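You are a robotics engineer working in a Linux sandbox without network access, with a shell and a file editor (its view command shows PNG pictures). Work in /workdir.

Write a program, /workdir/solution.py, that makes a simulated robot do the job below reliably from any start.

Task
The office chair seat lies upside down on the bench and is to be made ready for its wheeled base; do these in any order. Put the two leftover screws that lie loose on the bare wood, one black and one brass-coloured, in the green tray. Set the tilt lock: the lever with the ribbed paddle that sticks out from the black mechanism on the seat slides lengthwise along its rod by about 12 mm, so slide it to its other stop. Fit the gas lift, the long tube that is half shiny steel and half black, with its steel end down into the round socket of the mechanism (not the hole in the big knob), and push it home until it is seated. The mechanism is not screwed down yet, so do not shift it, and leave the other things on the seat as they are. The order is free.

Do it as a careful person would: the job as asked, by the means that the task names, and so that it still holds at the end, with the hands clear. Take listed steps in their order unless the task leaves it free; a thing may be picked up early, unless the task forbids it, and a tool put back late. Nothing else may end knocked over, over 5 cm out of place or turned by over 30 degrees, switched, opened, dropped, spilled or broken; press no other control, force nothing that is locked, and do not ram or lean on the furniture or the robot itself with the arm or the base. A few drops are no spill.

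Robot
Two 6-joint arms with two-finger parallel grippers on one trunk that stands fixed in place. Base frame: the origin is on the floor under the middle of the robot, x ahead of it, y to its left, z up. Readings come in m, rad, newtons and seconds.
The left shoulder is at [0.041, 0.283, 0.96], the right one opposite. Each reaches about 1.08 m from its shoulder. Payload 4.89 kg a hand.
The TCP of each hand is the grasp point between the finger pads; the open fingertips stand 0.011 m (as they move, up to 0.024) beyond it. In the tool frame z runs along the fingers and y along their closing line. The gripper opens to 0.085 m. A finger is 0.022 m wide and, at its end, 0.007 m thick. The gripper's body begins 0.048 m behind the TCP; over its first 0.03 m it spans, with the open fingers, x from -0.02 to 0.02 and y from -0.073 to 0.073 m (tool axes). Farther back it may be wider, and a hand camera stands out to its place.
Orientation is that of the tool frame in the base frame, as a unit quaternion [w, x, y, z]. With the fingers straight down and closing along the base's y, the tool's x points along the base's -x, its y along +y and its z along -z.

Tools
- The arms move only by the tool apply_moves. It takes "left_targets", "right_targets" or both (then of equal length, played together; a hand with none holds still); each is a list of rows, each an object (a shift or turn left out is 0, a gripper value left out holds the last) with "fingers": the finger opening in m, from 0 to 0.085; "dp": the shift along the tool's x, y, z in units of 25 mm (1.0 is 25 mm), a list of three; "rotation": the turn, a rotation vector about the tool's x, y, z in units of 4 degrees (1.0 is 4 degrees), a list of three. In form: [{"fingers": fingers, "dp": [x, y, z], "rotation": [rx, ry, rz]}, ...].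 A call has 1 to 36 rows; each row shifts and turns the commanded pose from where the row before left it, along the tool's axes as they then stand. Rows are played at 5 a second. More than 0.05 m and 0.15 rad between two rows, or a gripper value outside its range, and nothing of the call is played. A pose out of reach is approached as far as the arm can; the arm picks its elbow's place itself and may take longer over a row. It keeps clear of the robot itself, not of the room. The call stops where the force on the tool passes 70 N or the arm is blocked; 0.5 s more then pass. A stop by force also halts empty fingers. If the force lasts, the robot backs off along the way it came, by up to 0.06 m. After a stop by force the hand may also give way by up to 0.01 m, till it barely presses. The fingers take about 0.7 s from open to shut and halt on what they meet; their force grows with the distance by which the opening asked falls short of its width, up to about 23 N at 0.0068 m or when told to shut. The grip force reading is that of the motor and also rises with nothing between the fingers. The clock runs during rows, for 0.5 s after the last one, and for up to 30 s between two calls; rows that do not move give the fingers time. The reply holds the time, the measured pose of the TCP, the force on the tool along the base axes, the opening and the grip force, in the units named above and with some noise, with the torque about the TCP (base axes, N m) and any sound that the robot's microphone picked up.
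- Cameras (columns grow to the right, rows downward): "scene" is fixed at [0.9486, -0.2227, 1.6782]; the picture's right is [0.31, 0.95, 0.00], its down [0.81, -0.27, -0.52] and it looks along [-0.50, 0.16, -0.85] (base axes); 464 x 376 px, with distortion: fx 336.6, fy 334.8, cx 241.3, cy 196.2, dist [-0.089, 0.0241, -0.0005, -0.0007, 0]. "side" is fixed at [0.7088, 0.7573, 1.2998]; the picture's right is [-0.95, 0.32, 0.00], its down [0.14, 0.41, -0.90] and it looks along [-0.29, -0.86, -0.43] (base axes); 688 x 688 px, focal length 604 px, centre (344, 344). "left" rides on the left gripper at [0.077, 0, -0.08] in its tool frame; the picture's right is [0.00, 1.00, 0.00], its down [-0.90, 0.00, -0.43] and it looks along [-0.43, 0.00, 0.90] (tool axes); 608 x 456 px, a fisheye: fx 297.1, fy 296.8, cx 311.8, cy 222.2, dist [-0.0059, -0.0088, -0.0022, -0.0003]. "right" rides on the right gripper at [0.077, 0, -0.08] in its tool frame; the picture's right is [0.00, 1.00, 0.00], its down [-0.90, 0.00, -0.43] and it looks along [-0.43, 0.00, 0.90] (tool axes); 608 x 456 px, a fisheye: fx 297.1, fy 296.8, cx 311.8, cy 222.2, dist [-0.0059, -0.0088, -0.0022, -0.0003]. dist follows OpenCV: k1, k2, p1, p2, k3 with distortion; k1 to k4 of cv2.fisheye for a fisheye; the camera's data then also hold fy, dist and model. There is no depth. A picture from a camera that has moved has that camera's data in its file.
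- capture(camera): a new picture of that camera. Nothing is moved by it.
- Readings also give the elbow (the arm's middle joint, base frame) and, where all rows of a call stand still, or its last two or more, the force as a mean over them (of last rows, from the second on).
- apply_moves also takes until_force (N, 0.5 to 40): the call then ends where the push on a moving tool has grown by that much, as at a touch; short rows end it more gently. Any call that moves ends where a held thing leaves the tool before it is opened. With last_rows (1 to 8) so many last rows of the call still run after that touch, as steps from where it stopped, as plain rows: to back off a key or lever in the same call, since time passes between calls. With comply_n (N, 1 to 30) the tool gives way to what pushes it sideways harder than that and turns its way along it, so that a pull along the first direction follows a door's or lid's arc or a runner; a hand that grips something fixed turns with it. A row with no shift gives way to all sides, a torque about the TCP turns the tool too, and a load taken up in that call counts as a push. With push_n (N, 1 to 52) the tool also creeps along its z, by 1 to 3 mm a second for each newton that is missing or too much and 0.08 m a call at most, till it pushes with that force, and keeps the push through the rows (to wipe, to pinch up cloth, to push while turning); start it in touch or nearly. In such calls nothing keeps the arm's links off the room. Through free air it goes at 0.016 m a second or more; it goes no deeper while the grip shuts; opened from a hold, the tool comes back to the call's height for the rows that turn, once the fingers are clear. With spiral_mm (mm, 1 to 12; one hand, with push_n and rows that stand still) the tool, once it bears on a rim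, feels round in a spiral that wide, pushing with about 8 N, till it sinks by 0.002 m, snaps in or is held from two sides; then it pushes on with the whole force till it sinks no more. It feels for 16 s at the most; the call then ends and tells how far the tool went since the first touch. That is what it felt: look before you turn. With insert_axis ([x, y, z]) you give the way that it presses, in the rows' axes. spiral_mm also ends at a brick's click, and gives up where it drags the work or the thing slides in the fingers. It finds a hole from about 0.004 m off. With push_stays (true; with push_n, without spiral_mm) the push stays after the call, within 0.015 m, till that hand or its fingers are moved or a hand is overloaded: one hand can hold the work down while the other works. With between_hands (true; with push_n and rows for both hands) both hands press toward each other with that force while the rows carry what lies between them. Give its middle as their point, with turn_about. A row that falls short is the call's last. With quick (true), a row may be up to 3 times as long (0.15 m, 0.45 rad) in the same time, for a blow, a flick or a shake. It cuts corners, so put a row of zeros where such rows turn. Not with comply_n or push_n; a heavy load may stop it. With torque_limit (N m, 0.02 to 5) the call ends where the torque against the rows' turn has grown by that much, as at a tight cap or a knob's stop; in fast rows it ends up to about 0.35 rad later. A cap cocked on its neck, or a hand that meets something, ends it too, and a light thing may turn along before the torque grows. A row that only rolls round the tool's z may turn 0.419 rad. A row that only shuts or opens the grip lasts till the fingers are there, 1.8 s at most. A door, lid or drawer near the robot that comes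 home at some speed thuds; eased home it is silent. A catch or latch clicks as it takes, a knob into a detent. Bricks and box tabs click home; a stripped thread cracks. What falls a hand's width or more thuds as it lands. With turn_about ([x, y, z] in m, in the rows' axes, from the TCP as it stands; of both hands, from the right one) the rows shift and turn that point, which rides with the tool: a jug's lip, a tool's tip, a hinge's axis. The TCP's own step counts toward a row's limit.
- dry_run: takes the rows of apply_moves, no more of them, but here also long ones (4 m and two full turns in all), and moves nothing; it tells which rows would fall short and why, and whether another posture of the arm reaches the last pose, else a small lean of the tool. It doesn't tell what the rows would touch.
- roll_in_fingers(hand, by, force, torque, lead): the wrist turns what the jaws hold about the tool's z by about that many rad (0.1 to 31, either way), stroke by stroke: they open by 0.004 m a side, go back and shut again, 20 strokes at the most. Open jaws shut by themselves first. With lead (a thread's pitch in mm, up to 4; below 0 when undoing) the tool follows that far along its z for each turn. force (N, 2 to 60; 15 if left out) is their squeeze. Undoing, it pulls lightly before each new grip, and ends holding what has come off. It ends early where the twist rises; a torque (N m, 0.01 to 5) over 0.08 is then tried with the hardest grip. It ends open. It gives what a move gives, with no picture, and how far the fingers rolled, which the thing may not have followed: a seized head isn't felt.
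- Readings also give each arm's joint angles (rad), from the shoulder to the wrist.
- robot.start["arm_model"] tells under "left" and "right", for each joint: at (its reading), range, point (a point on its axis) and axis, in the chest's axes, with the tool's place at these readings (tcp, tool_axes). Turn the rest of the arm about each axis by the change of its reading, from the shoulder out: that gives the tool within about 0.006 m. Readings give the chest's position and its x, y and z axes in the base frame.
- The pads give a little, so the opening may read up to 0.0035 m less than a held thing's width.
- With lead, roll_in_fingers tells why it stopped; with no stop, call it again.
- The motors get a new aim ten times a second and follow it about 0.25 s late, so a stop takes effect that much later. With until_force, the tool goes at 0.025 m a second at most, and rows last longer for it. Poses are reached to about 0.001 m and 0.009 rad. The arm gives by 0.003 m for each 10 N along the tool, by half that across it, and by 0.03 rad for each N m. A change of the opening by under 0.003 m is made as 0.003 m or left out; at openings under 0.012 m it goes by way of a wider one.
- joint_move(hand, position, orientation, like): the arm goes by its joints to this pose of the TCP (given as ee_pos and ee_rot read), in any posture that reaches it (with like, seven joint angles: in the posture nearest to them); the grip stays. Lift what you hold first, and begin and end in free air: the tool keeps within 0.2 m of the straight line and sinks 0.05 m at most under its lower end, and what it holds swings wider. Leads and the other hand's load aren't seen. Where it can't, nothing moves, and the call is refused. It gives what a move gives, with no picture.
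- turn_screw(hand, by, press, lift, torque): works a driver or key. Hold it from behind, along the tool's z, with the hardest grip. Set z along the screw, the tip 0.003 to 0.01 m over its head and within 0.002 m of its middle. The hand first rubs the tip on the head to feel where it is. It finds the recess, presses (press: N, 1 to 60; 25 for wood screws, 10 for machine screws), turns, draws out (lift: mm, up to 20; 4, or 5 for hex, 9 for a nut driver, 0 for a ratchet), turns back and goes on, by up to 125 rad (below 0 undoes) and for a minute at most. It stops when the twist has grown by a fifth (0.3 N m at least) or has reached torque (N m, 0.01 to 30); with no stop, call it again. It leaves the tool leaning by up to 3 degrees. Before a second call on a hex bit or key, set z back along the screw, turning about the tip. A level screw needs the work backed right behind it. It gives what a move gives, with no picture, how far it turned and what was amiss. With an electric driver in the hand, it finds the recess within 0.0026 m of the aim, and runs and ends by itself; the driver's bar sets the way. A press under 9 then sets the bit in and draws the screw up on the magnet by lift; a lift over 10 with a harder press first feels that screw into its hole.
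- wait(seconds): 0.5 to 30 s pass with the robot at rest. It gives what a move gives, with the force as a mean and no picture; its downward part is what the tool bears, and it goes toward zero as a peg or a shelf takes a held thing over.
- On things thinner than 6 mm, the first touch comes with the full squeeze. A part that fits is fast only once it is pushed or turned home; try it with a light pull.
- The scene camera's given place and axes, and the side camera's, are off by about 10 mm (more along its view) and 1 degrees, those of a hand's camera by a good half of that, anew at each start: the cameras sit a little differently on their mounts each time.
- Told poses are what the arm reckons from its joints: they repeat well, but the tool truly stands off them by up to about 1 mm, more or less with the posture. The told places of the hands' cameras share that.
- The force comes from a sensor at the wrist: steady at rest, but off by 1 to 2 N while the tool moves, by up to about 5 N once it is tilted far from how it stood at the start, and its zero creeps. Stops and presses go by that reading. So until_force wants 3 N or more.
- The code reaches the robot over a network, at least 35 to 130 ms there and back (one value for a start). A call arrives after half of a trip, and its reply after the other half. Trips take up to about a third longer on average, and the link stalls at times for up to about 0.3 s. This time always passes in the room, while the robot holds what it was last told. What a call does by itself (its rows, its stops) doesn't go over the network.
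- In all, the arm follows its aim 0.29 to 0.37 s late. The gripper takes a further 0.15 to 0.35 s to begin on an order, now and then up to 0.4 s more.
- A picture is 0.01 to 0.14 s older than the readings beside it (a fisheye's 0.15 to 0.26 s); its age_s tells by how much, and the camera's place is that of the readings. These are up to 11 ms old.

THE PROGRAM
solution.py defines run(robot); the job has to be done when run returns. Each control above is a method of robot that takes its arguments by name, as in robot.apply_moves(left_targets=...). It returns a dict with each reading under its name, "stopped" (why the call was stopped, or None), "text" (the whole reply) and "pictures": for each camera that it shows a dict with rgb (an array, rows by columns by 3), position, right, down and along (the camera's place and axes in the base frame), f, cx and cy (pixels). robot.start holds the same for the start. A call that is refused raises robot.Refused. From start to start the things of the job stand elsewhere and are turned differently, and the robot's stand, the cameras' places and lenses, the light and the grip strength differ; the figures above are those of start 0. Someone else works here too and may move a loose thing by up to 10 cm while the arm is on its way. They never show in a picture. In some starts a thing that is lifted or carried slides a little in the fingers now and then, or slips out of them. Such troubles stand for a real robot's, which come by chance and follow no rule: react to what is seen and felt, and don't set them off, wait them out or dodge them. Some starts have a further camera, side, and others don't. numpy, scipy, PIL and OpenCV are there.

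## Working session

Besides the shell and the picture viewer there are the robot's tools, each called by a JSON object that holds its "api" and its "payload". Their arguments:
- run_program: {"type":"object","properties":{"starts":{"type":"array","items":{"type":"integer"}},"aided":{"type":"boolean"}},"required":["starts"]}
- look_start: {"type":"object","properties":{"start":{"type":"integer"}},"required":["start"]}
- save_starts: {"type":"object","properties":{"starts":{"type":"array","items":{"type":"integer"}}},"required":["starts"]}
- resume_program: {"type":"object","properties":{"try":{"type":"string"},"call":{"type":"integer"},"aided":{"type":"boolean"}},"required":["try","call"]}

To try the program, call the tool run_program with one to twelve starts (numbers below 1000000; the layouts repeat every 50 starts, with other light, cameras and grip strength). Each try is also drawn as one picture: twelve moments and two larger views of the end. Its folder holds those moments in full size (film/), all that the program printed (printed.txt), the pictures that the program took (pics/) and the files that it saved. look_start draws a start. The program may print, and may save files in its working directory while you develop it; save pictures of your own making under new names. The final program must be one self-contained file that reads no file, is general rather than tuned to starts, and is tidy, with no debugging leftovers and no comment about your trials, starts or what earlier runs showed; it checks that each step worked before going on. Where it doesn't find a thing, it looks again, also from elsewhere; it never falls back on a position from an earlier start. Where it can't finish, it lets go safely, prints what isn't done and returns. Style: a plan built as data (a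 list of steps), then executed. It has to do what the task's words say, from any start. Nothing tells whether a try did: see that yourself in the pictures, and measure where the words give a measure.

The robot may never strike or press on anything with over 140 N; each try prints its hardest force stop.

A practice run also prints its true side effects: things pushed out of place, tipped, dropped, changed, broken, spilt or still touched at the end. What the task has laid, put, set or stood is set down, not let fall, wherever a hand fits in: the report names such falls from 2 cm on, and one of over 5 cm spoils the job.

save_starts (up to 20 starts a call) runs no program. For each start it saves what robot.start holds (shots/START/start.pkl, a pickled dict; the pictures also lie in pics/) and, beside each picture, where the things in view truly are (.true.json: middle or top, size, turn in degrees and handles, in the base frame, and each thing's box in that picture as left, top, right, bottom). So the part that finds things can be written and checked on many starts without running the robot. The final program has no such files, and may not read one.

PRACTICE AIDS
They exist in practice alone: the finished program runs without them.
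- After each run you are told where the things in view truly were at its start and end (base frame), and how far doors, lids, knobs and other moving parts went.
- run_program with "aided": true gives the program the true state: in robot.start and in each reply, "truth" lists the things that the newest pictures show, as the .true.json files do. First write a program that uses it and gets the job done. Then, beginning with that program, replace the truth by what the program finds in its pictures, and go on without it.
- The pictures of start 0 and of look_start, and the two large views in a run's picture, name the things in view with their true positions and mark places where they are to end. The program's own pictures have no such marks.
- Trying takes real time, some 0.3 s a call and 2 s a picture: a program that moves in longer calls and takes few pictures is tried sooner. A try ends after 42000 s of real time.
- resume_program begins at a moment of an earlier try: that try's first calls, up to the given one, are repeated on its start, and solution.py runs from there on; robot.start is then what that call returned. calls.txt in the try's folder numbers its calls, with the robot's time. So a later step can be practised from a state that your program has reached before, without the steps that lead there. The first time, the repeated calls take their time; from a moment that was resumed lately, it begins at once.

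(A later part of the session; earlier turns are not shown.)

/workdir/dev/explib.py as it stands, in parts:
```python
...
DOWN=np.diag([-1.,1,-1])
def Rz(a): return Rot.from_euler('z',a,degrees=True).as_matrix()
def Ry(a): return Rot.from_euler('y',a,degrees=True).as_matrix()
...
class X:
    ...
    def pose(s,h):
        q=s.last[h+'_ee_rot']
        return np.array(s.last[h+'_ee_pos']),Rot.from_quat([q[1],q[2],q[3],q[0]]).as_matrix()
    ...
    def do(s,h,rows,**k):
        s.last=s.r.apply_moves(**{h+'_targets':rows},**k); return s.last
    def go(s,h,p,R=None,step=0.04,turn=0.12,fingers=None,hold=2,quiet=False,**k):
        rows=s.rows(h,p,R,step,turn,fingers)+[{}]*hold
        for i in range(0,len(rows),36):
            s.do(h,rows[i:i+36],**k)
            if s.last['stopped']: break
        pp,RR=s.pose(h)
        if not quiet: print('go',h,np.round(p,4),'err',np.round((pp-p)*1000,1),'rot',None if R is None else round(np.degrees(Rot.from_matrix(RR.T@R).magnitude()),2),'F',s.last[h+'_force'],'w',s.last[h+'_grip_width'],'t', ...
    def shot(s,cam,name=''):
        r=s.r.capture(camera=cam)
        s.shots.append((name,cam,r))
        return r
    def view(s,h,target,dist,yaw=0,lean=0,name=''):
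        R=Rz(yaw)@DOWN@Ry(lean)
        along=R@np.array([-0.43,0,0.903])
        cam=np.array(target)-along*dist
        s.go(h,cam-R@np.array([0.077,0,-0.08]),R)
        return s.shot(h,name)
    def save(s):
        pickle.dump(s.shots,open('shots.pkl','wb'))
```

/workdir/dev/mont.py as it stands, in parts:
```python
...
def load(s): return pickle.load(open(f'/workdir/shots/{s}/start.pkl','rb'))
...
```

View /workdir/v/a.png

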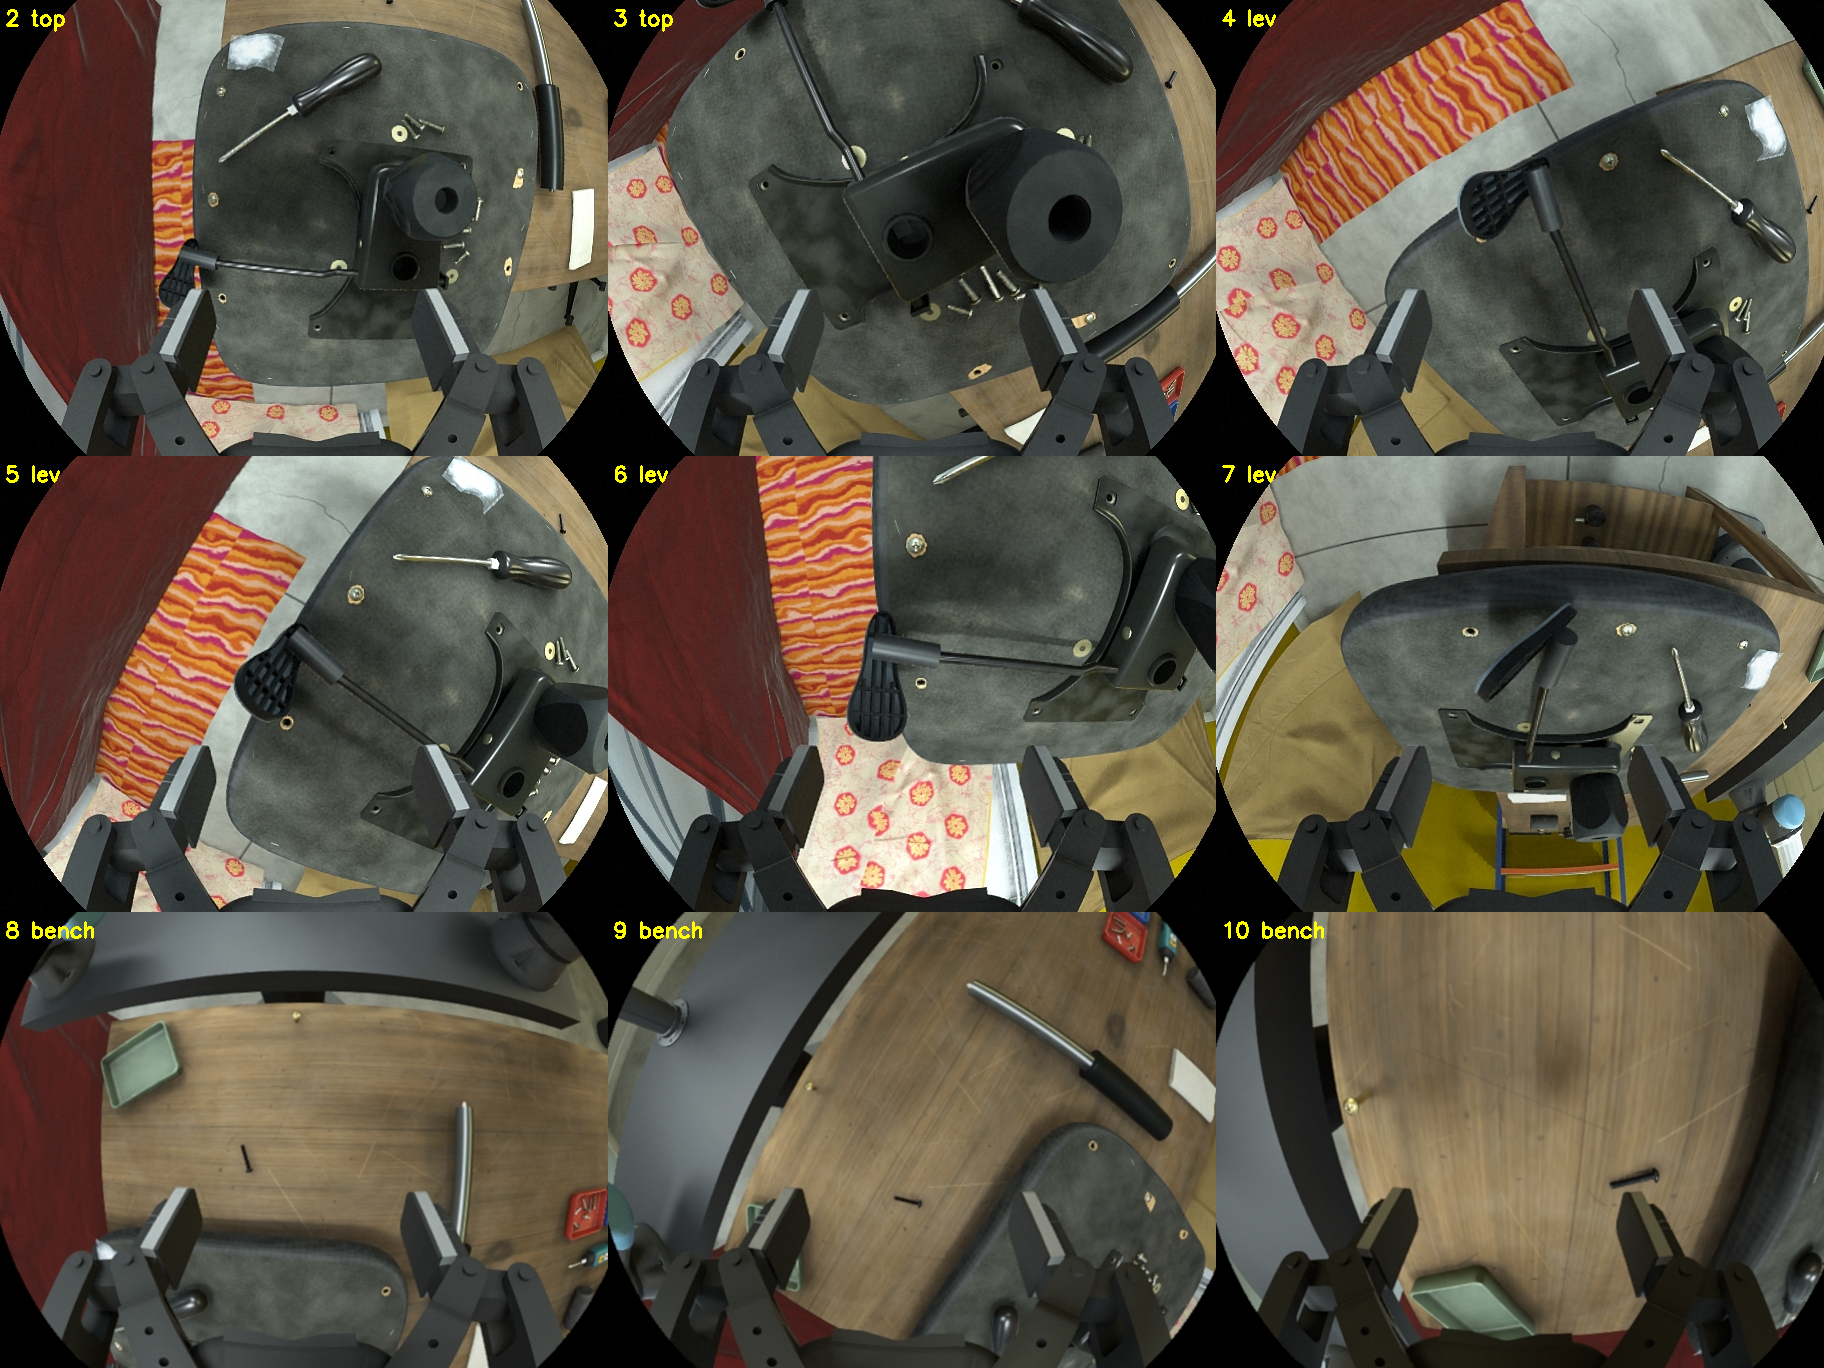

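```bash
cd /workdir
cat > dev/kin.py <<'E'
import numpy as np,pickle
from scipy.spatial.transform import Rotation as Rot
from explib import *
st=pickle.load(open('/workdir/shots/0/start.pkl','rb'))
class Kin:
    def __init__(s,start,h):
        m=start['arm_model'][h]; k=[0,1,3,4,5,6]
        s.at=np.array(m['at'])[k]; s.rng=np.array(m['range'])[k]
        s.pt=np.array(m['point'])[k]+start['chest position']; s.ax=np.array(m['axis'])[k]; s.ax/=np.linalg.norm(s.ax,axis=1)[:,None]
        s.tcp=np.array(m['tcp'])+start['chest position']; s.R=Rot.from_matrix(np.array(m['tool_axes']).T).as_matrix()
    def fk(s,q):
        R=np.eye(3);t=np.zeros(3);P=[];A=[]
        for i in range(6):
            P.append(R@s.pt[i]+t);A.append(R@s.ax[i])
            Q=Rot.from_rotvec(s.ax[i]*(q[i]-s.at[i])).as_matrix()
            t=t+R@(s.pt[i]-Q@s.pt[i]);R=R@Q
        return R@s.tcp+t,R@s.R,np.array(P),np.array(A)
    def ik(s,p,R,q):
        q=q.copy()
        for it in range(60):
            p0,R0,P,A=s.fk(q)
            e=np.r_[p-p0,Rot.from_matrix(R@R0.T).as_rotvec()*0.3]
            if np.linalg.norm(e)<1e-4: return q,True
            J=np.vstack([np.cross(A,p0-P).T,A.T*0.3])
            d=np.linalg.solve(J.T@J+1e-4*np.eye(6),J.T@e)
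            q=np.clip(q+d*min(1,0.3/np.abs(d).max()),s.rng[:,0],s.rng[:,1])
        return q,False
    def path(s,poses,q=None):
        q=s.at if q is None else q; Q=[]
        for p,R in poses:
            p0,R0,_,_=s.fk(q); rv=Rot.from_matrix(R0.T@R).as_rotvec(); p=np.array(p)
            n=int(max(np.linalg.norm(p-p0)/0.05,np.linalg.norm(rv)/0.15))+1
            for i in range(1,n+1):
                q,ok=s.ik(p0+(p-p0)*i/n,R0@Rot.from_rotvec(rv*i/n).as_matrix(),q)
                if not ok: return None
            Q.append(q)
        return Q
if __name__=='__main__':
    np.set_printoptions(precision=2,suppress=True,linewidth=150)
    L=Kin(st,'left');Rr=Kin(st,'right')
    print(L.fk(np.array([-0.033,-0.127,1.799,1.672,1.571,-0.033]))[:2])
    # gas lift: grasp, then stand it over the socket
    for dx,dy in [(0,0.05),(0.1,-0.05)]:
      for flip in (0,180):
        for phi in (0,20,40):
          for yaw in (0,-30,-60):
            G=Ry(phi)@Rz(flip)@DOWN
            g=np.array([0.55+dx,0.266+dy,0.775])
            U=Rz(yaw)@Ry(-90)@G
            S=np.array([0.81+dx,-0.053+dy,0.87+0.21])
            Q=L.path([(g+[0,0,0.2],Rz(-flip/2)@DOWN),(g+[0,0,0.2],G),(g,G),(g+[0,0,0.25],G),(g+[0.1,0,0.35],U),(S+[0,0,0.05],U),(S-[0,0,0.04],U)])
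            print(dx,dy,flip,phi,yaw,None if Q is None else (Q[2],Q[-2]))
E
cd dev; python3 kin.py
```

```text
(array([0.5, 0.3, 1.1]), array([[-1., -0., -0.],
       [-0.,  1.,  0.],
       [ 0.,  0., -1.]]))
0 0.05 0 0 0 (array([-0.06,  0.42,  2.16,  2.58,  1.57, -0.06]), array([ 0.49,  0.84,  1.3 ,  3.71,  2.06, -0.  ]))
0 0.05 0 0 -30 (array([-0.06,  0.42,  2.16,  2.58,  1.57, -0.06]), array([ 0.29,  0.76,  1.46,  3.79,  1.34, -0.  ]))
0 0.05 0 0 -60 (array([-0.06,  0.42,  2.16,  2.58,  1.57, -0.06]), array([ 0.12,  0.85,  1.28,  3.71,  0.65, -0.  ]))
0 0.05 0 20 0 (array([-0.05,  0.52,  1.89,  2.06,  1.59, -0.05]), array([0.48, 0.68, 1.34, 3.2 , 2.02, 0.18]))
0 0.05 0 20 -30 (array([-0.05,  0.52,  1.89,  2.06,  1.59, -0.05]), array([ 0.3 ,  0.6 ,  1.47,  3.29,  1.36, -0.08]))
0 0.05 0 20 -60 (array([-0.05,  0.52,  1.89,  2.06,  1.59, -0.05]), array([ 0.14,  0.65,  1.37,  3.06,  0.74, -0.41]))
0 0.05 0 40 0 (array([-0.05,  0.69,  1.61,  1.61,  1.6 , -0.04]), array([0.45, 0.61, 1.2 , 2.64, 1.91, 0.3 ]))
0 0.05 0 40 -30 (array([-0.05,  0.69,  1.61,  1.61,  1.6 , -0.04]), array([ 0.31,  0.55,  1.31,  2.72,  1.41, -0.14]))
0 0.05 0 40 -60 (array([-0.05,  0.69,  1.61,  1.61,  1.6 , -0.04]), array([ 0.19,  0.58,  1.22,  2.47,  0.95, -0.64]))
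0 0.05 180 0 0 None
0 0.05 180 0 -30 None
0 0.05 180 0 -60 None
0 0.05 180 20 0 None
0 0.05 180 20 -30 None
0 0.05 180 20 -60 None
0 0.05 180 40 0 None
0 0.05 180 40 -30 None
0 0.05 180 40 -60 None
0.1 -0.05 0 0 0 (array([0.12, 0.62, 1.79, 2.4 , 1.57, 0.12]), array([ 0.54,  1.25,  0.48,  3.3 ,  2.11, -0.  ]))
0.1 -0.05 0 0 -30 (array([0.12, 0.62, 1.79, 2.4 , 1.57, 0.12]), array([ 0.38,  1.08,  0.83,  3.48,  1.43, -0.  ]))
0.1 -0.05 0 0 -60 (array([0.12, 0.62, 1.79, 2.4 , 1.57, 0.12]), array([ 0.24,  1.21,  0.56,  3.34,  0.76, -0.  ]))
0.1 -0.05 0 20 0 (array([0.1 , 0.74, 1.49, 1.88, 1.54, 0.1 ]), array([0.53, 1.07, 0.61, 2.85, 2.07, 0.2 ]))
0.1 -0.05 0 20 -30 (array([0.1 , 0.74, 1.49, 1.88, 1.54, 0.1 ]), array([ 0.39,  0.94,  0.87,  3.02,  1.44, -0.05]))
0.1 -0.05 0 20 -60 (array([0.1 , 0.74, 1.49, 1.88, 1.54, 0.1 ]), array([ 0.25,  1.01,  0.71,  2.82,  0.83, -0.34]))
0.1 -0.05 0 40 0 (array([0.09, 0.93, 1.14, 1.38, 1.51, 0.07]), array([0.51, 1.1 , 0.32, 2.22, 1.95, 0.34]))
0.1 -0.05 0 40 -30 (array([0.09, 0.93, 1.14, 1.38, 1.51, 0.07]), array([ 0.39,  0.95,  0.62,  2.44,  1.47, -0.08]))
0.1 -0.05 0 40 -60 (array([0.09, 0.93, 1.14, 1.38, 1.51, 0.07]), array([ 0.29,  1.02,  0.45,  2.18,  1.01, -0.55]))
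0.1 -0.05 180 0 0 None
0.1 -0.05 180 0 -30 None
0.1 -0.05 180 0 -60 None
0.1 -0.05 180 20 0 None
0.1 -0.05 180 20 -30 None
0.1 -0.05 180 20 -60 None
0.1 -0.05 180 40 0 None
0.1 -0.05 180 40 -30 None
0.1 -0.05 180 40 -60 None
```

```bash
cd /workdir; cat > dev/cam.py <<'E'
import numpy as np, cv2, itertools, pickle
from scipy.spatial.transform import Rotation as Rot
from scipy.optimize import least_squares
class View:
    def __init__(self, pic, fix=np.zeros(6)):
        self.rgb = pic['rgb']
        self.told_p = np.array(pic['position'], float)
        self.told_R = Rot.from_matrix(np.column_stack([pic['right'], pic['down'], pic['along']])).as_matrix()
        self.f = np.array([pic['f'], pic.get('fy', pic['f'])], float)
        self.c = np.array([pic['cx'], pic['cy']], float)
        self.k = np.array(pic.get('dist', np.zeros(4)), float)
        self.mount(fix)
    def mount(self, fix):
        self.p = self.told_p + self.told_R @ fix[:3]
        self.R = self.told_R @ Rot.from_rotvec(fix[3:]).as_matrix()
    def _bend(self, t):
        s = t * t
        return 1 + s * (self.k[0] + s * (self.k[1] + s * (self.k[2] + s * self.k[3])))
    def project(self, pts):
        q = (np.asarray(pts, float) - self.p) @ self.R
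        r = np.hypot(q[..., 0], q[..., 1]) + 1e-12
        t = np.minimum(np.arctan2(r, q[..., 2]), 1.4)
        return q[..., :2] * (t * self._bend(t) / r)[..., None] * self.f + self.c
    def local_rays(self, uv):
        d = (np.asarray(uv, float) - self.c) / self.f
        r = np.hypot(d[..., 0], d[..., 1]) + 1e-12
        t = r.copy()
        for _ in range(6):
            t = r / self._bend(t)
        return np.concatenate([d * (np.sin(t) / r)[..., None], np.cos(t)[..., None]], -1)
    def rays(self, uv): return self.local_rays(uv) @ self.R.T
    def on_plane(self, uv, z):
        d = self.rays(uv)
        return self.p + d * ((z - self.p[2]) / d[..., 2])[..., None]
    def ortho(self,c,z,half,res):
        a=np.arange(-half,half,res)
        P=np.stack([c[0]+a[:,None]+0*a[None],c[1]+a[None]+0*a[:,None],np.full((len(a),)*2,z)],-1)
        uv=self.project(P).astype(np.float32)
        return cv2.remap(self.rgb,uv[...,0],uv[...,1],cv2.INTER_CUBIC)
def features(v):
    g=cv2.cvtColor(v.rgb,cv2.COLOR_RGB2GRAY)
    g=cv2.createCLAHE(3.0,(6,6)).apply(g)
    yy,xx=np.mgrid[:g.shape[0],:g.shape[1]]
    m=(np.hypot(xx-v.c[0],yy-v.c[1])<285).astype(np.uint8)
    kp,de=cv2.SIFT_create(2500,contrastThreshold=0.015).detectAndCompute(g,m)
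    return np.array([k.pt for k in kp])-0.25,np.sqrt(de/de.sum(1,keepdims=True))
def calib(views,verbose=True):
    F=[features(v) for v in views]; pairs=[]
    for i,j in itertools.combinations(range(len(views)),2):
        if np.linalg.norm(views[i].told_p-views[j].told_p)<0.03: continue
        m=[a for a,b in cv2.BFMatcher().knnMatch(F[i][1],F[j][1],k=2) if a.distance<0.8*b.distance]
        if not m: continue
        a=F[i][0][[x.queryIdx for x in m]];b=F[j][0][[x.trainIdx for x in m]]
        k=np.linalg.norm(a-b,axis=1)>3
        pairs.append([i,j,views[i].local_rays(a[k]),views[j].local_rays(b[k])])
    def res(x):
        for v in views: v.mount(x)
        out=[]
        for i,j,a,b in pairs:
            A=a@views[i].R.T;B=b@views[j].R.T;t=views[j].p-views[i].p
            na=np.cross(t,A);nb=np.cross(t,B)
            out.append((na*B).sum(1)/np.sqrt((na**2).sum(1)+(nb**2).sum(1))*297)
        return out
    x=np.zeros(6)
    for gate,sc in((15,2),(3,0.6),(1.2,0.4)):
        for p,r in zip(pairs,res(x)):
            k=abs(r)<gate;p[2]=p[2][k];p[3]=p[3][k]
        s=least_squares(lambda x:np.concatenate(res(x)+[x/np.array([.005]*3+[.01]*3)*0.3]),x,loss='cauchy',f_scale=sc,x_scale=0.005);x=s.x
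    r=np.concatenate(res(x))
    sd=np.sqrt(np.diag(np.linalg.inv(s.jac.T@s.jac)))*r.std()
    if verbose: print('fix mm',np.round(x[:3]*1e3,2),'deg',np.round(np.degrees(x[3:]),2),'n',len(r),'rms',r.std().round(2),'sd',np.round(sd[:3]*1e3,2),np.round(np.degrees(sd[3:]),2),[len(p[2]) for p in pairs])
    return x
def tri(views,uvs):
    A=np.zeros((3,3));b=np.zeros(3)
    for v,uv in zip(views,uvs):
        d=v.rays(uv);M=np.eye(3)-np.outer(d,d);A+=M;b+=M@v.p
    X=np.linalg.solve(A,b)
    return X,[np.linalg.norm(v.project(X)-uv).round(1) for v,uv in zip(views,uvs)]
def loadshots(run):
    return [(n,c,View(r['pictures'][c])) for n,c,r in pickle.load(open(f'/workdir/runs/{run}/shots.pkl','rb'))]
E
cd dev; python3 - <<'E'
from cam import *
import time
S=loadshots('003_start0')
V=[v for n,c,v in S]
t=time.time()
x=calib(V[1:8]);print(time.time()-t)
calib(V[1:4]);calib(V[4:8]);calib([V[0]]+V[8:])
for v in V[1:8]: v.mount(x)
ims=[]
for i in (2,3,5):
    o=V[i].ortho([0.79,-0.053],0.872,0.075,0.00025)
    ims.append((255*(o/255.)**0.6).astype(np.uint8))
for i in (4,5,6):
    o=V[i].ortho([0.83,-0.26],0.866,0.075,0.00025)
    ims.append((255*(o/255.)**0.6).astype(np.uint8))
cv2.imwrite('../v/a.png',np.vstack([np.hstack(ims[:3]),np.hstack(ims[3:])])[:,:,::-1])
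E
```

```text
fix mm [-1.26 -3.54 -2.21] deg [-0.21  0.23 -0.06] n 1521 rms 0.36 sd [0.13 0.18 0.25] [0.01 0.01 0.01] [72, 119, 111, 88, 9, 82, 101, 91, 70, 11, 72, 29, 58, 14, 290, 27, 244, 26, 7]
1.1374402046203613
fix mm [-1.31 -5.17 -0.59] deg [-0.28  0.2   0.08] n 154 rms 0.35 sd [0.68 1.59 5.91] [0.09 0.14 0.67] [71, 83]
fix mm [ -1.35  -5.24 -55.88] deg [-0.22  0.23 -0.09] n 595 rms 0.33 sd [ 0.28  0.49 10.19] [0.03 0.03 0.03] [290, 28, 244, 26, 7]
fix mm [ 4.28  1.69 -1.14] deg [ 0.22 -0.1  -0.86] n 374 rms 0.32 sd [0.26 0.33 0.34] [0.06 0.03 0.04] [93, 114, 5, 90, 72]
```

View /workdir/v/a.png

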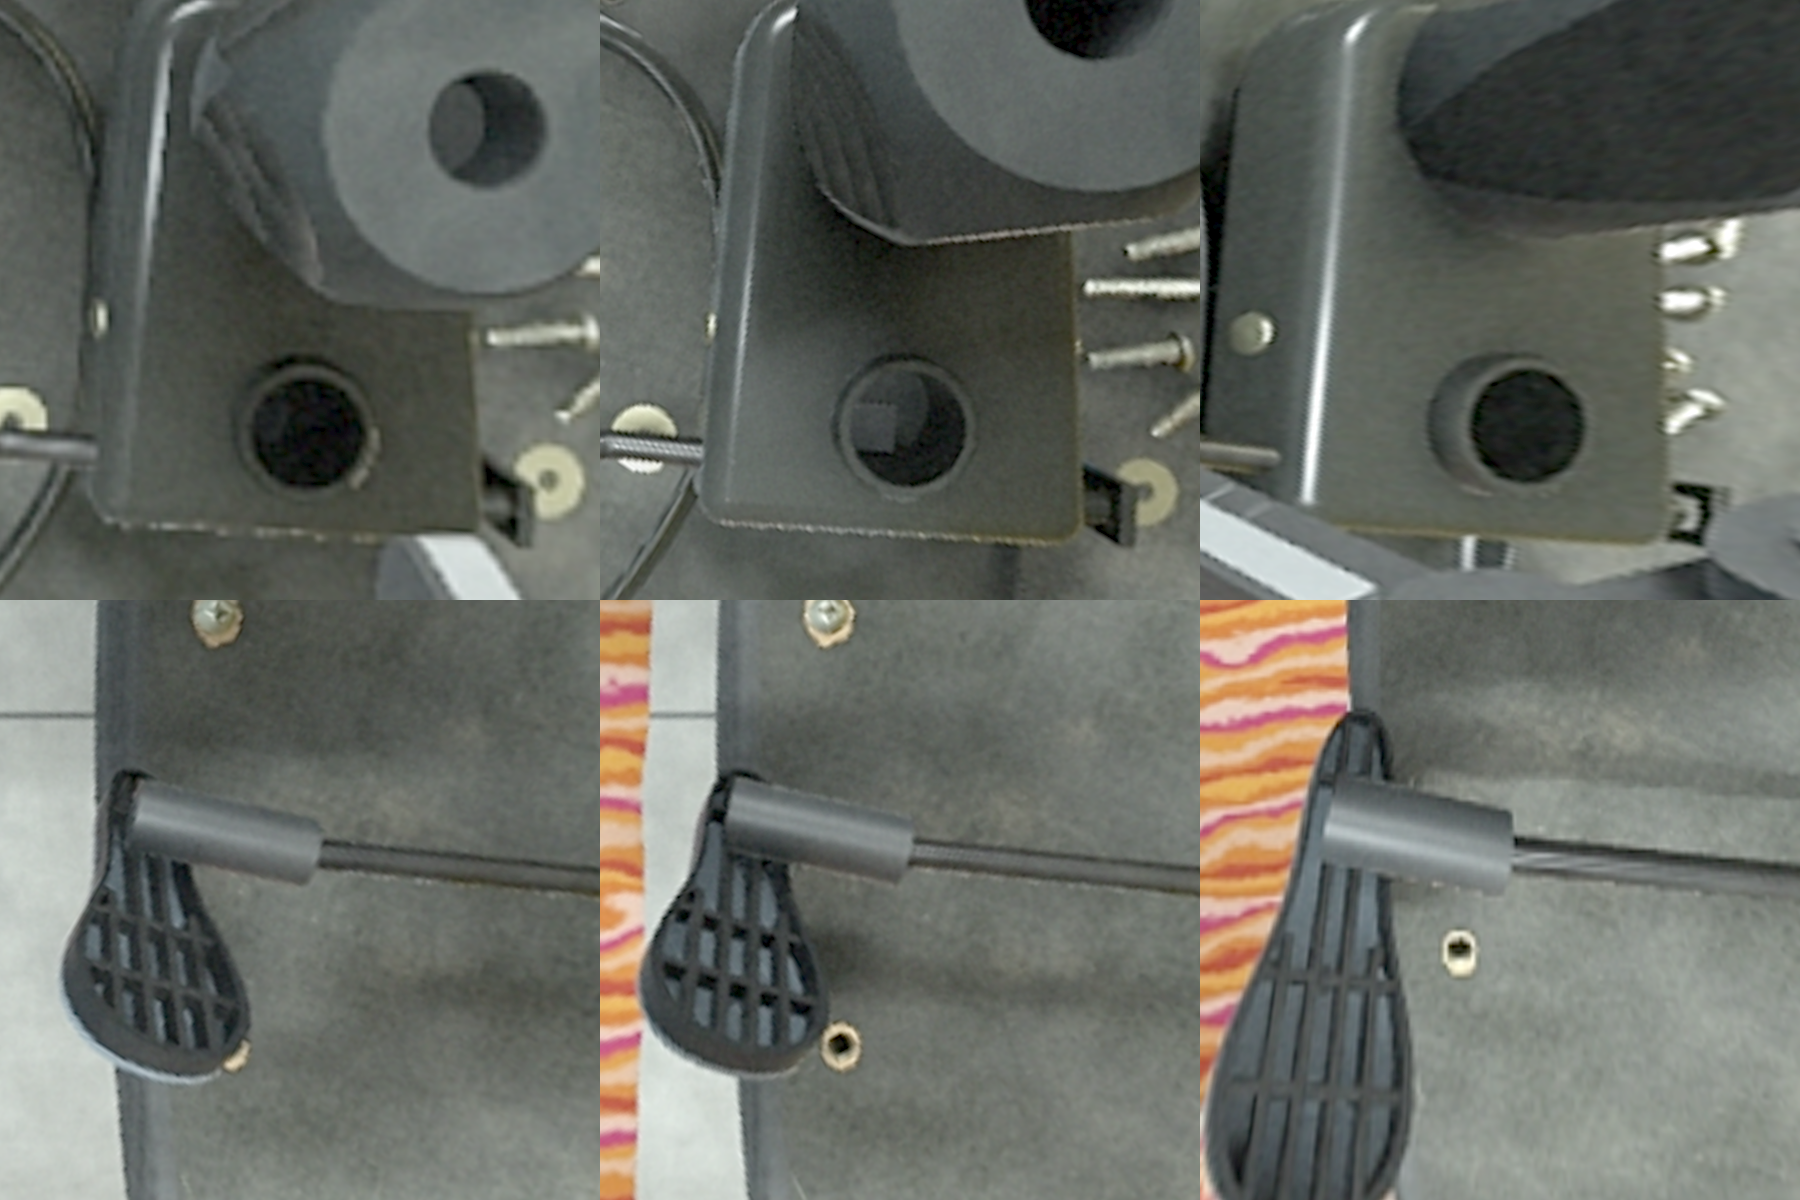

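```bash
cd /workdir; cat dev/explib.py > solution.py; cat >> solution.py <<'E'
def run(robot):
    x=X(robot)
    T={t['name']:t for t in robot.start['truth']}
    off=np.array(T['tilt housing']['centre'])-[0.782,-0.053,0.856]
    ax=np.array([0.08,1,-0.03]);ax/=np.linalg.norm(ax)
    P=np.array([0.817,-0.259,0.865])+off+ax*0.025
    R=Rot.from_rotvec(ax*np.radians(-15)).as_matrix()@Rz(90-4.6)@DOWN
    x.go('right',P-R[:,2]*0.12,R,fingers=0.04)
    x.shot('right','above')
    x.go('right',P-R[:,2]*0.002,R,step=0.02)
    x.shot('right','open')
    x.do('right',[{'fingers':0}]+[{}]*4);print(x.last['right_grip_width'],x.last['right_mean force'],x.last['right_grasp_force'])
    x.shot('right','shut')
    for sgn,n in ((-1,16),):
        for i in range(n):
            d=R.T@ax*sgn*0.001/0.025
            x.do('right',[{'dp':list(d)},{},{},{}])
            F=np.array(x.last['right_mean force'])
            print(sgn,i,round((x.pose('right')[0]-P)@ax*1000,1),round(F@ax,1),F,[l for l in x.last['text'].split('\n') if 'sound' in l or 'hear' in l])
            if abs(F@ax)>10: break
    x.shot('right','pulled')
    x.do('right',[{'fingers':0.04}]+[{}]*4)
    x.go('right',P-R[:,2]*0.12,R)
    x.shot('right','above')
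    g=np.array([0.54,0.266,0.775])+off
    x.view('left',g,0.3,0,25,'gas')
    x.view('left',g,0.25,-70,10,'gas')
    x.view('left',g,0.25,40,-10,'gas')
    x.go('left',g+[0,0,0.1],DOWN); x.shot('left','hover')
    x.do('left',[{}]*4);print(x.last['left_mean force'],x.last['left_torque'])
    g=g+[0.03,0,0]
    x.go('left',g+[0,0,0.1],DOWN)
    x.go('left',g+[0,0,0.003],DOWN,step=0.02)
    x.do('left',[{'fingers':0}]+[{}]*4);print(x.last['left_grip_width'],x.last['left_mean force'],x.last['left_grasp_force'])
    x.shot('left','held')
    x.go('left',g+[0,0,0.03],DOWN,step=0.01)
    for i in range(3):
        x.do('left',[{}]*4);print(x.last['left_mean force'],x.last['left_torque'])
    x.shot('side','held')
    x.go('left',g+[0,0,0.003],DOWN,step=0.01)
    x.do('left',[{'fingers':0.085}]+[{}]*4)
    x.go('left',g+[0,0,0.1],DOWN)
    x.save()
E
```

```text
(no output)
```

{"api": "run_program", "payload": {"starts": [0], "aided": true}}

```text
start 0: the program ran to its end; ended at 69 s after 47 calls; force stops 0; side effects: none; picture: runs/004_start0/film.png
truly, at the start (base frame, m): extra long blackened cross-head screw middle [0.415, -0.035, 0.754], turned -90.0 degrees; green parts tray middle [0.28, -0.208, 0.762], turned -65.0 degrees; brass-coloured cross-head screw middle [0.221, 0.031, 0.764], turned 9.0 degrees; tilt housing middle [0.782, -0.053, 0.856], turned to -0.0 degrees (shut 0.0, open 14.0); cross-head screw middle [0.615, -0.265, 0.815], turned -90.0 degrees; height lever middle [0.824, -0.265, 0.87], turned to -0.0 degrees (shut 0.0, open 25.0); scrap of clear wrapping film middle [0.566, -0.225, 0.83], its own corners [[0.546, -0.188, 0.825], [0.536, -0.257, 0.825], [0.585, -0.259, 0.825], [0.594, -0.201, 0.825]], 87%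 lying open; cross-head screw middle [0.749, -0.274, 0.815], turned -90.0 degrees; left front armrest thread middle [0.575, 0.15, 0.79], slid to -0.0 (shut 0.0, open 0.0); cross-head screw middle [0.708, 0.14, 0.815], turned -90.0 degrees; gas lift sleeve middle [0.629, 0.266, 0.775], turned to 0.0 degrees (shut 0.0, open 360.0); gas lift middle [0.485, 0.266, 0.775], turned 90.0 degrees; sliding end of the gas lift middle [0.68, 0.266, 0.775], slid to 0.0005 (shut 0.0, open 0.085); black screwdriver middle [0.643, -0.17, 0.838], turned -147.0 degrees; long cross-head screw middle [0.656, -0.008, 0.829], turned -37.0 degrees; cross-head screw middle [0.759, 0.063, 0.829], turned 62.0 degrees
truly, at the end (base frame, m): extra long blackened cross-head screw middle [0.415, -0.035, 0.754], turned -90.0 degrees; green parts tray middle [0.28, -0.208, 0.762], turned -65.0 degrees; tilt housing middle [0.78, -0.066, 0.856], turned to -0.0 degrees (shut 0.0, open 14.0); gas lift sleeve middle [0.63, 0.265, 0.775], turned to 0.0 degrees (shut 0.0, open 360.0); height lever middle [0.822, -0.278, 0.87], turned to -0.0 degrees (shut 0.0, open 25.0); gas lift middle [0.485, 0.266, 0.775], turned 90.0 degrees; left front armrest thread middle [0.575, 0.15, 0.79], slid to -0.0 (shut 0.0, open 0.0); sliding end of the gas lift middle [0.68, 0.265, 0.775], slid to 0.0005 (shut 0.0, open 0.085); cross-head screw middle [0.749, -0.274, 0.815], turned -90.0 degrees; washer middle [0.832, -0.129, 0.826], turned -79.0 degrees; tilt tension knob middle [0.738, -0.059, 0.911], turned to 360.0 degrees (shut 0.0, open 1080.0); cross-head screw middle [0.708, 0.14, 0.815], turned -90.0 degrees; right rear armrest thread middle [0.877, -0.27, 0.79], slid to -0.0 (shut 0.0, open 0.0); tilt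 mechanism middle [0.809, -0.066, 0.847], turned -94.0 degrees; cross-head screw middle [0.615, -0.265, 0.815], turned -90.0 degrees; black screwdriver middle [0.643, -0.17, 0.838], turned -147.0 degrees
truly, parts that move: tilt housing turns from 0 (shut) to 14 (open) degrees: -0 at the start, -0 to -0 on the way, -0 at the end; height lever turns from 0 (shut) to 25 (open) degrees: -0 at the start, -0 to -0 on the way, -0 at the end; left front armrest thread slides from 0 (shut) to 0 (open) mm: -0 at the start, -0 to -0 on the way, -0 at the end; gas lift sleeve turns from 0 (shut) to 360 (open) degrees: 0 at the start, 0 to 0 on the way, 0 at the end; sliding end of the gas lift slides from 0 (shut) to 85 (open) mm: 0.5 at the start, 0.5 to 0.5 on the way, 0.5 at the end; tilt tension knob turns from 0 (shut) to 1080 (open) degrees: 360 at the start, 360 to 360 on the way, 360 at the end; front right plate thread slides from 0 (shut) to 0 (open) mm: -0 at the start, -0 to -0 on the way, -0 at the end; right rear armrest thread slides from 0 (shut) to 0 (open) mm: -0 at the start, -0 to -0 on the way, -0 at the end
go right [ 0.788  -0.2317  0.9802] err [ 0.4  0.2 -0.1] rot 0.28 F [-0.3, -0.1, 0.2] w 0.0402 t 3.7 None []
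go right [ 0.8185 -0.2341  0.8662] err [ 0.2 -0.4  0.5] rot 0.15 F [-0.3, -0.1, -0.2] w 0.0402 t 6.1 None []
0.0082 [0.02, 0.16, 0.17] 22.9
-1 0 -0.5 3.0 [ 1.47  2.88 -0.01] []
-1 1 -0.5 5.6 [ 2.9   5.37 -0.04] []
-1 2 -0.8 7.1 [2.72 6.93 0.12] []
-1 3 -1.4 8.2 [1.1  8.19 0.34] []
-1 4 -2.3 8.5 [1.14 8.43 0.14] []
-1 5 -3.1 8.2 [0.04 8.28 0.24] []
-1 6 -4.2 8.3 [1.17 8.26 0.07] []
-1 7 -4.7 8.3 [-0.12  8.37  0.1 ] []
-1 8 -5.6 8.4 [ 1.3   8.33 -0.04] []
-1 9 -7.1 8.2 [ 0.41  8.17 -0.1 ] []
-1 10 -7.6 8.5 [ 1.56  8.42 -0.26] []
-1 11 -9.2 8.8 [ 0.71  8.8  -0.17] []
-1 12 -9.2 8.9 [ 0.69  8.9  -0.22] []
-1 13 -11.2 8.0 [0.09 7.99 0.23] []
-1 14 -11.7 8.7 [1.25 8.68 0.03] []
-1 15 -13.3 8.3 [ 0.79  8.25 -0.17] []
go right [ 0.788  -0.2317  0.9802] err [-0.3 -2.8 -0.8] rot 0.85 F [-0.1, 0.2, -0.4] w 0.0402 t 37.1 None []
go left [0.5735 0.266  0.97  ] err [-0.   0.1  0. ] rot 0.23 F [-0.4, -1.1, -0.4] w 0.085 t 39.1 None []
go left [0.5384 0.2704 0.9238] err [-0.2  0.4  0.1] rot 0.22 F [-0.2, -0.3, -0.2] w 0.085 t 42.4 None []
go left [0.4976 0.2304 0.9132] err [-0.1 -0.  -0. ] rot 0.27 F [-0.1, 0.4, -0.2] w 0.085 t 47.0 None []
go left [0.54  0.266 0.875] err [0.5 0.  0.2] rot 0.34 F [-0.7, -0.9, 0.1] w 0.085 t 49.4 None []
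[-0.39, -0.72, -0.05] [0.05, -0.06, 0.01]
go left [0.57  0.266 0.875] err [-0.4  0.2 -0.1] rot 0.32 F [-0.1, 0.0, 0.1] w 0.085 t 52.2 None []
go left [0.57  0.266 0.778] err [ 0.3 -0.4  0.1] rot 0.54 F [-0.4, 0.0, 0.0] w 0.085 t 54.4 None []
0.0503 [-0.35, 0.15, 0.45] 22.2
go left [0.57  0.266 0.805] err [-0.2 -0.6 -0.3] rot 0.54 F [-0.1, -0.1, -9.7] w 0.0503 t 58.6 None []
[-0.22, -0.32, -9.65] [0.07, -0.23, 0.0]
[-0.22, -0.32, -9.66] [0.03, -0.21, -0.01]
[-0.22, -0.33, -9.65] [0.06, -0.25, 0.0]
go left [0.57  0.266 0.778] err [ 0.4 -0.5  0.5] rot 0.26 F [-0.1, -0.1, -8.8] w 0.0503 t 64.9 None []
go left [0.57  0.266 0.875] err [-0.6 -0.1 -0.3] rot 0.26 F [0.1, -0.1, -0.3] w 0.0846 t 68.8 None []
```

```bash
cd /workdir/dev; python3 - <<'E'
from cam import *
S=loadshots('004_start0')
print([(i,n,c) for i,(n,c,v) in enumerate(S)])
V=[v for n,c,v in S]
S3=loadshots('003_start0');V3=[v for n,c,v in S3]
x=calib(V[5:9]); x=calib(V[5:9]+V3[8:])
for v in V[5:10]: v.mount(x)
ims=[]
for i in (5,6,7):
    o=V[i].ortho([0.52,0.266],0.775,0.2,0.0004)[:,380:620]
    ims.append(np.ascontiguousarray(o.transpose(1,0,2)))
top=np.vstack(ims)
oth=np.vstack([cv2.resize(V[i].rgb,(480,360)) for i in (2,9)])
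cv2.imwrite('../v/a.png',np.hstack([top,oth])[:,:,::-1])
E
```

```text
[(0, 'above', 'right'), (1, 'open', 'right'), (2, 'shut', 'right'), (3, 'pulled', 'right'), (4, 'above', 'right'), (5, 'gas', 'left'), (6, 'gas', 'left'), (7, 'gas', 'left'), (8, 'hover', 'left'), (9, 'held', 'left'), (10, 'held', 'side')]
fix mm [3.43 0.05 0.96] deg [ 0.13 -0.05 -0.89] n 871 rms 0.34 sd [0.12 0.19 0.26] [0.03 0.02 0.05] [214, 115, 124, 105, 161, 152]
fix mm [ 3.15 -0.3   1.26] deg [ 0.04  0.   -0.65] n 1482 rms 0.38 sd [0.08 0.16 0.17] [0.02 0.01 0.01] [213, 114, 123, 55, 99, 16, 103, 163, 18, 43, 4, 155, 28, 64, 5, 25, 53, 37, 91, 73]
```

View /workdir/v/a.png

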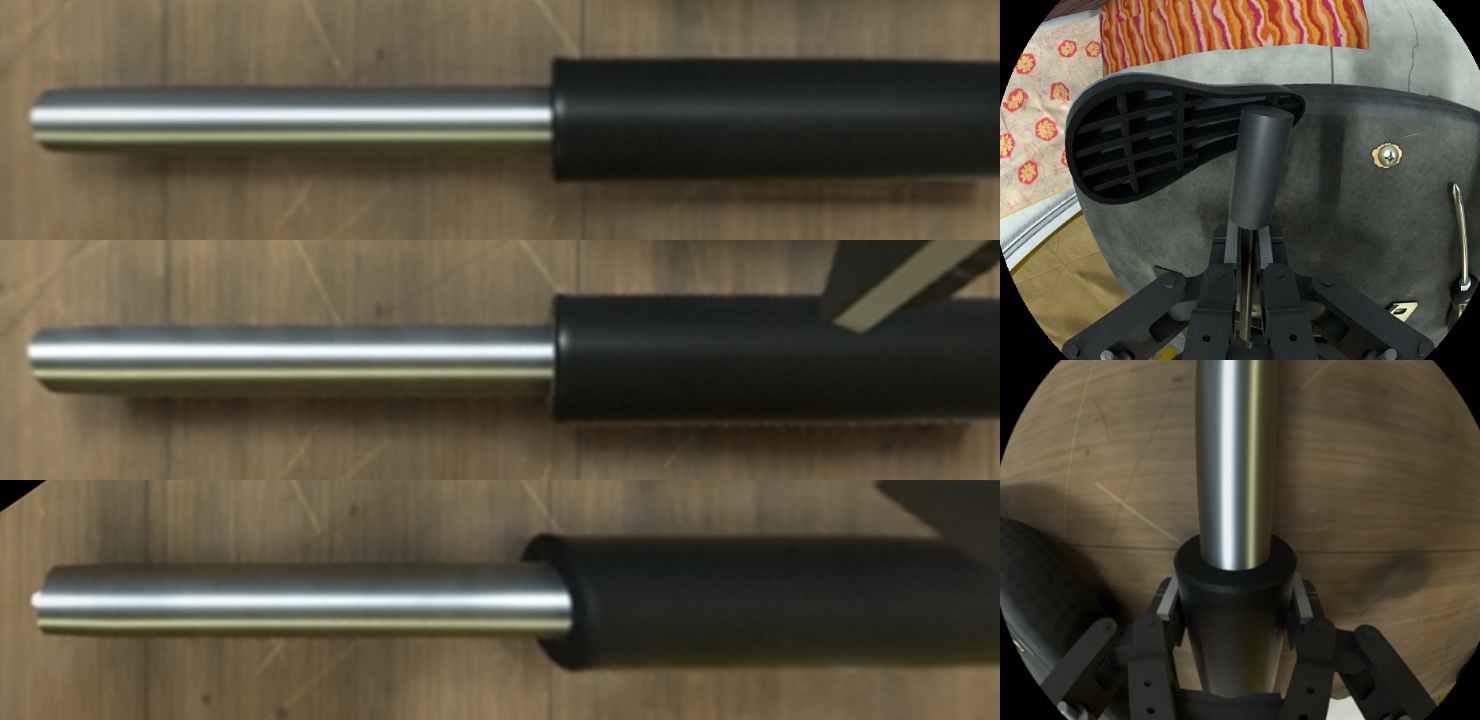

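```bash
cd /workdir
cd dev; python3 - <<'E'
from cam import *
from scipy.ndimage import map_coordinates
from scipy.optimize import minimize
S=loadshots('003_start0');V=[v for n,c,v in S]
x=calib(V[1:8])
for v in V[1:8]: v.mount(x)
a=np.linspace(0,2*np.pi,60,endpoint=False);C=np.c_[np.cos(a),np.sin(a),0*a]
def ring(vs,p,r,d=0.0007):
    s=0
    for v in vs:
        g=np.log(v.rgb.mean(2)+8)
        f=lambda rr:map_coordinates(g,v.project(p+C*rr)[:,::-1].T,order=1)
        s+=(f(r+d)-f(r-d)).mean()
    return s
for name,p0,vs in (('socket',[.822,-.052,.877,.014],[2,3,5,6]),('knobhole',[.74,-.047,.945,.01],[1,2,3])):
    r=minimize(lambda q:-ring([V[i] for i in vs],q[:3],q[3]),p0,method='Nelder-Mead',options=dict(initial_simplex=np.vstack([p0,p0+np.eye(4)*0.002]),xatol=1e-5))
    print(name,r.x.round(4),r.fun)
    print([ (rr,round(ring([V[i] for i in vs],r.x[:3],rr/1000),2)) for rr in range(8,34,1)])
E
cd ..; cat dev/explib.py > solution.py; cat >> solution.py <<'E'
def snd(x): return [l for l in x.last['text'].split('\n') if not l.startswith(('left','right','time','chest'))]
def run(robot):
    x=X(robot)
    T={t['name']:t for t in robot.start['truth']}
    off=np.array(T['tilt housing']['centre'])-[0.782,-0.053,0.856]
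    g=np.array([0.565,0.266,0.775])+off
    G=Ry(20)@DOWN
    x.go('left',g+[0,0,0.12],G)
    x.go('left',g,G,step=0.02)
    x.go('left',g,G)
    x.do('left',[{'fingers':0}]+[{}]*4);print(x.last['left_grip_width'])
    p0,R0=x.pose('left')
    tip=R0.T@(np.array([0.339,0.266,0.775])+off-p0)
    x.shot('left','held')
    x.go('left',g+[0,0,0.12],G,step=0.02)
    U=Rz(-35)@Ry(-90)@G
    x.go('left',g+[0,0,0.38],U,step=0.03,turn=0.1)
    x.shot('left','up')
    S=np.array([0.8215,-0.052,0.877])+off
    x.go('left',S-U@tip+[0,0.12,0.05],U,step=0.03)
    x.go('left',S-U@tip+[0,0,0.02],U,step=0.02)
    x.go('left',S-U@tip+[0,0,0.02],U,step=0.02)
    x.shot('left','over')
    x.view('right',S+[0,0,0.03],0.3,40,-30,'tip')
    x.view('right',S+[0,0,0.03],0.3,95,-30,'tip')
    print(x.last['left_mean force'])
    for i in range(40):
        x.do('left',[{'dp':list(U.T@[0,0,-0.002/0.025])},{},{},{}])
        F=np.array(x.last['left_mean force'])
        print(i,np.round((x.pose('left')[0]+U@tip-S)*1000,1),F,x.last['left_torque'],snd(x))
        if F[2]>45: break
    x.shot('right','in');x.shot('left','in');x.shot('side','in')
    ax=np.array([0.08,1,-0.03]);ax/=np.linalg.norm(ax)
    P=np.array([0.817,-0.259,0.865])+off+ax*0.025
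    R=Rot.from_rotvec(ax*np.radians(-15)).as_matrix()@Rz(90-4.6)@DOWN
    x.go('right',P-R[:,2]*0.12,R,fingers=0.04)
    x.shot('right','above')
    x.go('right',P-R[:,2]*0.008,R,step=0.02)
    x.do('right',[{'fingers':0}]+[{}]*4)
    for i in range(24):
        x.do('right',[{'dp':list(R.T@ax*0.001/0.025)},{},{},{}])
        F=np.array(x.last['right_mean force'])
        print(i,round((x.pose('right')[0]-P)@ax*1000,1),round(F@ax,1),x.last['left_mean force'],snd(x))
        if abs(F@ax)>22: break
    x.shot('right','pushed')
    x.do('right',[{'fingers':0.04}]+[{}]*4)
    x.go('right',P-R[:,2]*0.12,R)
    x.shot('right','above')
    x.save()
E
```

```text
fix mm [-1.26 -3.54 -2.21] deg [-0.21  0.23 -0.06] n 1521 rms 0.36 sd [0.13 0.18 0.25] [0.01 0.01 0.01] [72, 119, 111, 88, 9, 82, 101, 91, 70, 11, 72, 29, 58, 14, 290, 27, 244, 26, 7]
socket [ 0.821  -0.0526  0.8777  0.0139] -3.111462517732917
[(8, np.float64(0.04)), (9, np.float64(-0.05)), (10, np.float64(-0.01)), (11, np.float64(-0.14)), (12, np.float64(0.04)), (13, np.float64(1.84)), (14, np.float64(3.07)), (15, np.float64(1.41)), (16, np.float64(-0.34)), (17, np.float64(-0.65)), (18, np.float64(0.02)), (19, np.float64(0.29)), (20, np.float64(0.15)), (21, np.float64(0.07)), (22, np.float64(0.07)), (23, np.float64(0.1)), (24, np.float64(0.17)), (25, np.float64(0.19)), (26, np.float64(0.11)), (27, np.float64(0.04)), (28, np.float64(0.03)), (29, np.float64(0.02)), (30, np.float64(0.02)), (31, np.float64(0.04)), (32, np.float64(0.06)), (33, np.float64(0.08))]
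knobhole [ 0.7412 -0.0471  0.9543  0.0106] -2.344880108741945
[(8, np.float64(0.31)), (9, np.float64(0.53)), (10, np.float64(1.77)), (11, np.float64(2.08)), (12, np.float64(0.47)), (13, np.float64(-0.04)), (14, np.float64(-0.03)), (15, np.float64(-0.02)), (16, np.float64(-0.02)), (17, np.float64(-0.01)), (18, np.float64(-0.01)), (19, np.float64(-0.01)), (20, np.float64(-0.01)), (21, np.float64(-0.01)), (22, np.float64(-0.0)), (23, np.float64(-0.01)), (24, np.float64(-0.0)), (25, np.float64(0.01)), (26, np.float64(0.01)), (27, np.float64(0.02)), (28, np.float64(-0.08)), (29, np.float64(-0.38)), (30, np.float64(-0.27)), (31, np.float64(0.24)), (32, np.float64(0.12)), (33, np.float64(-0.1))]
```

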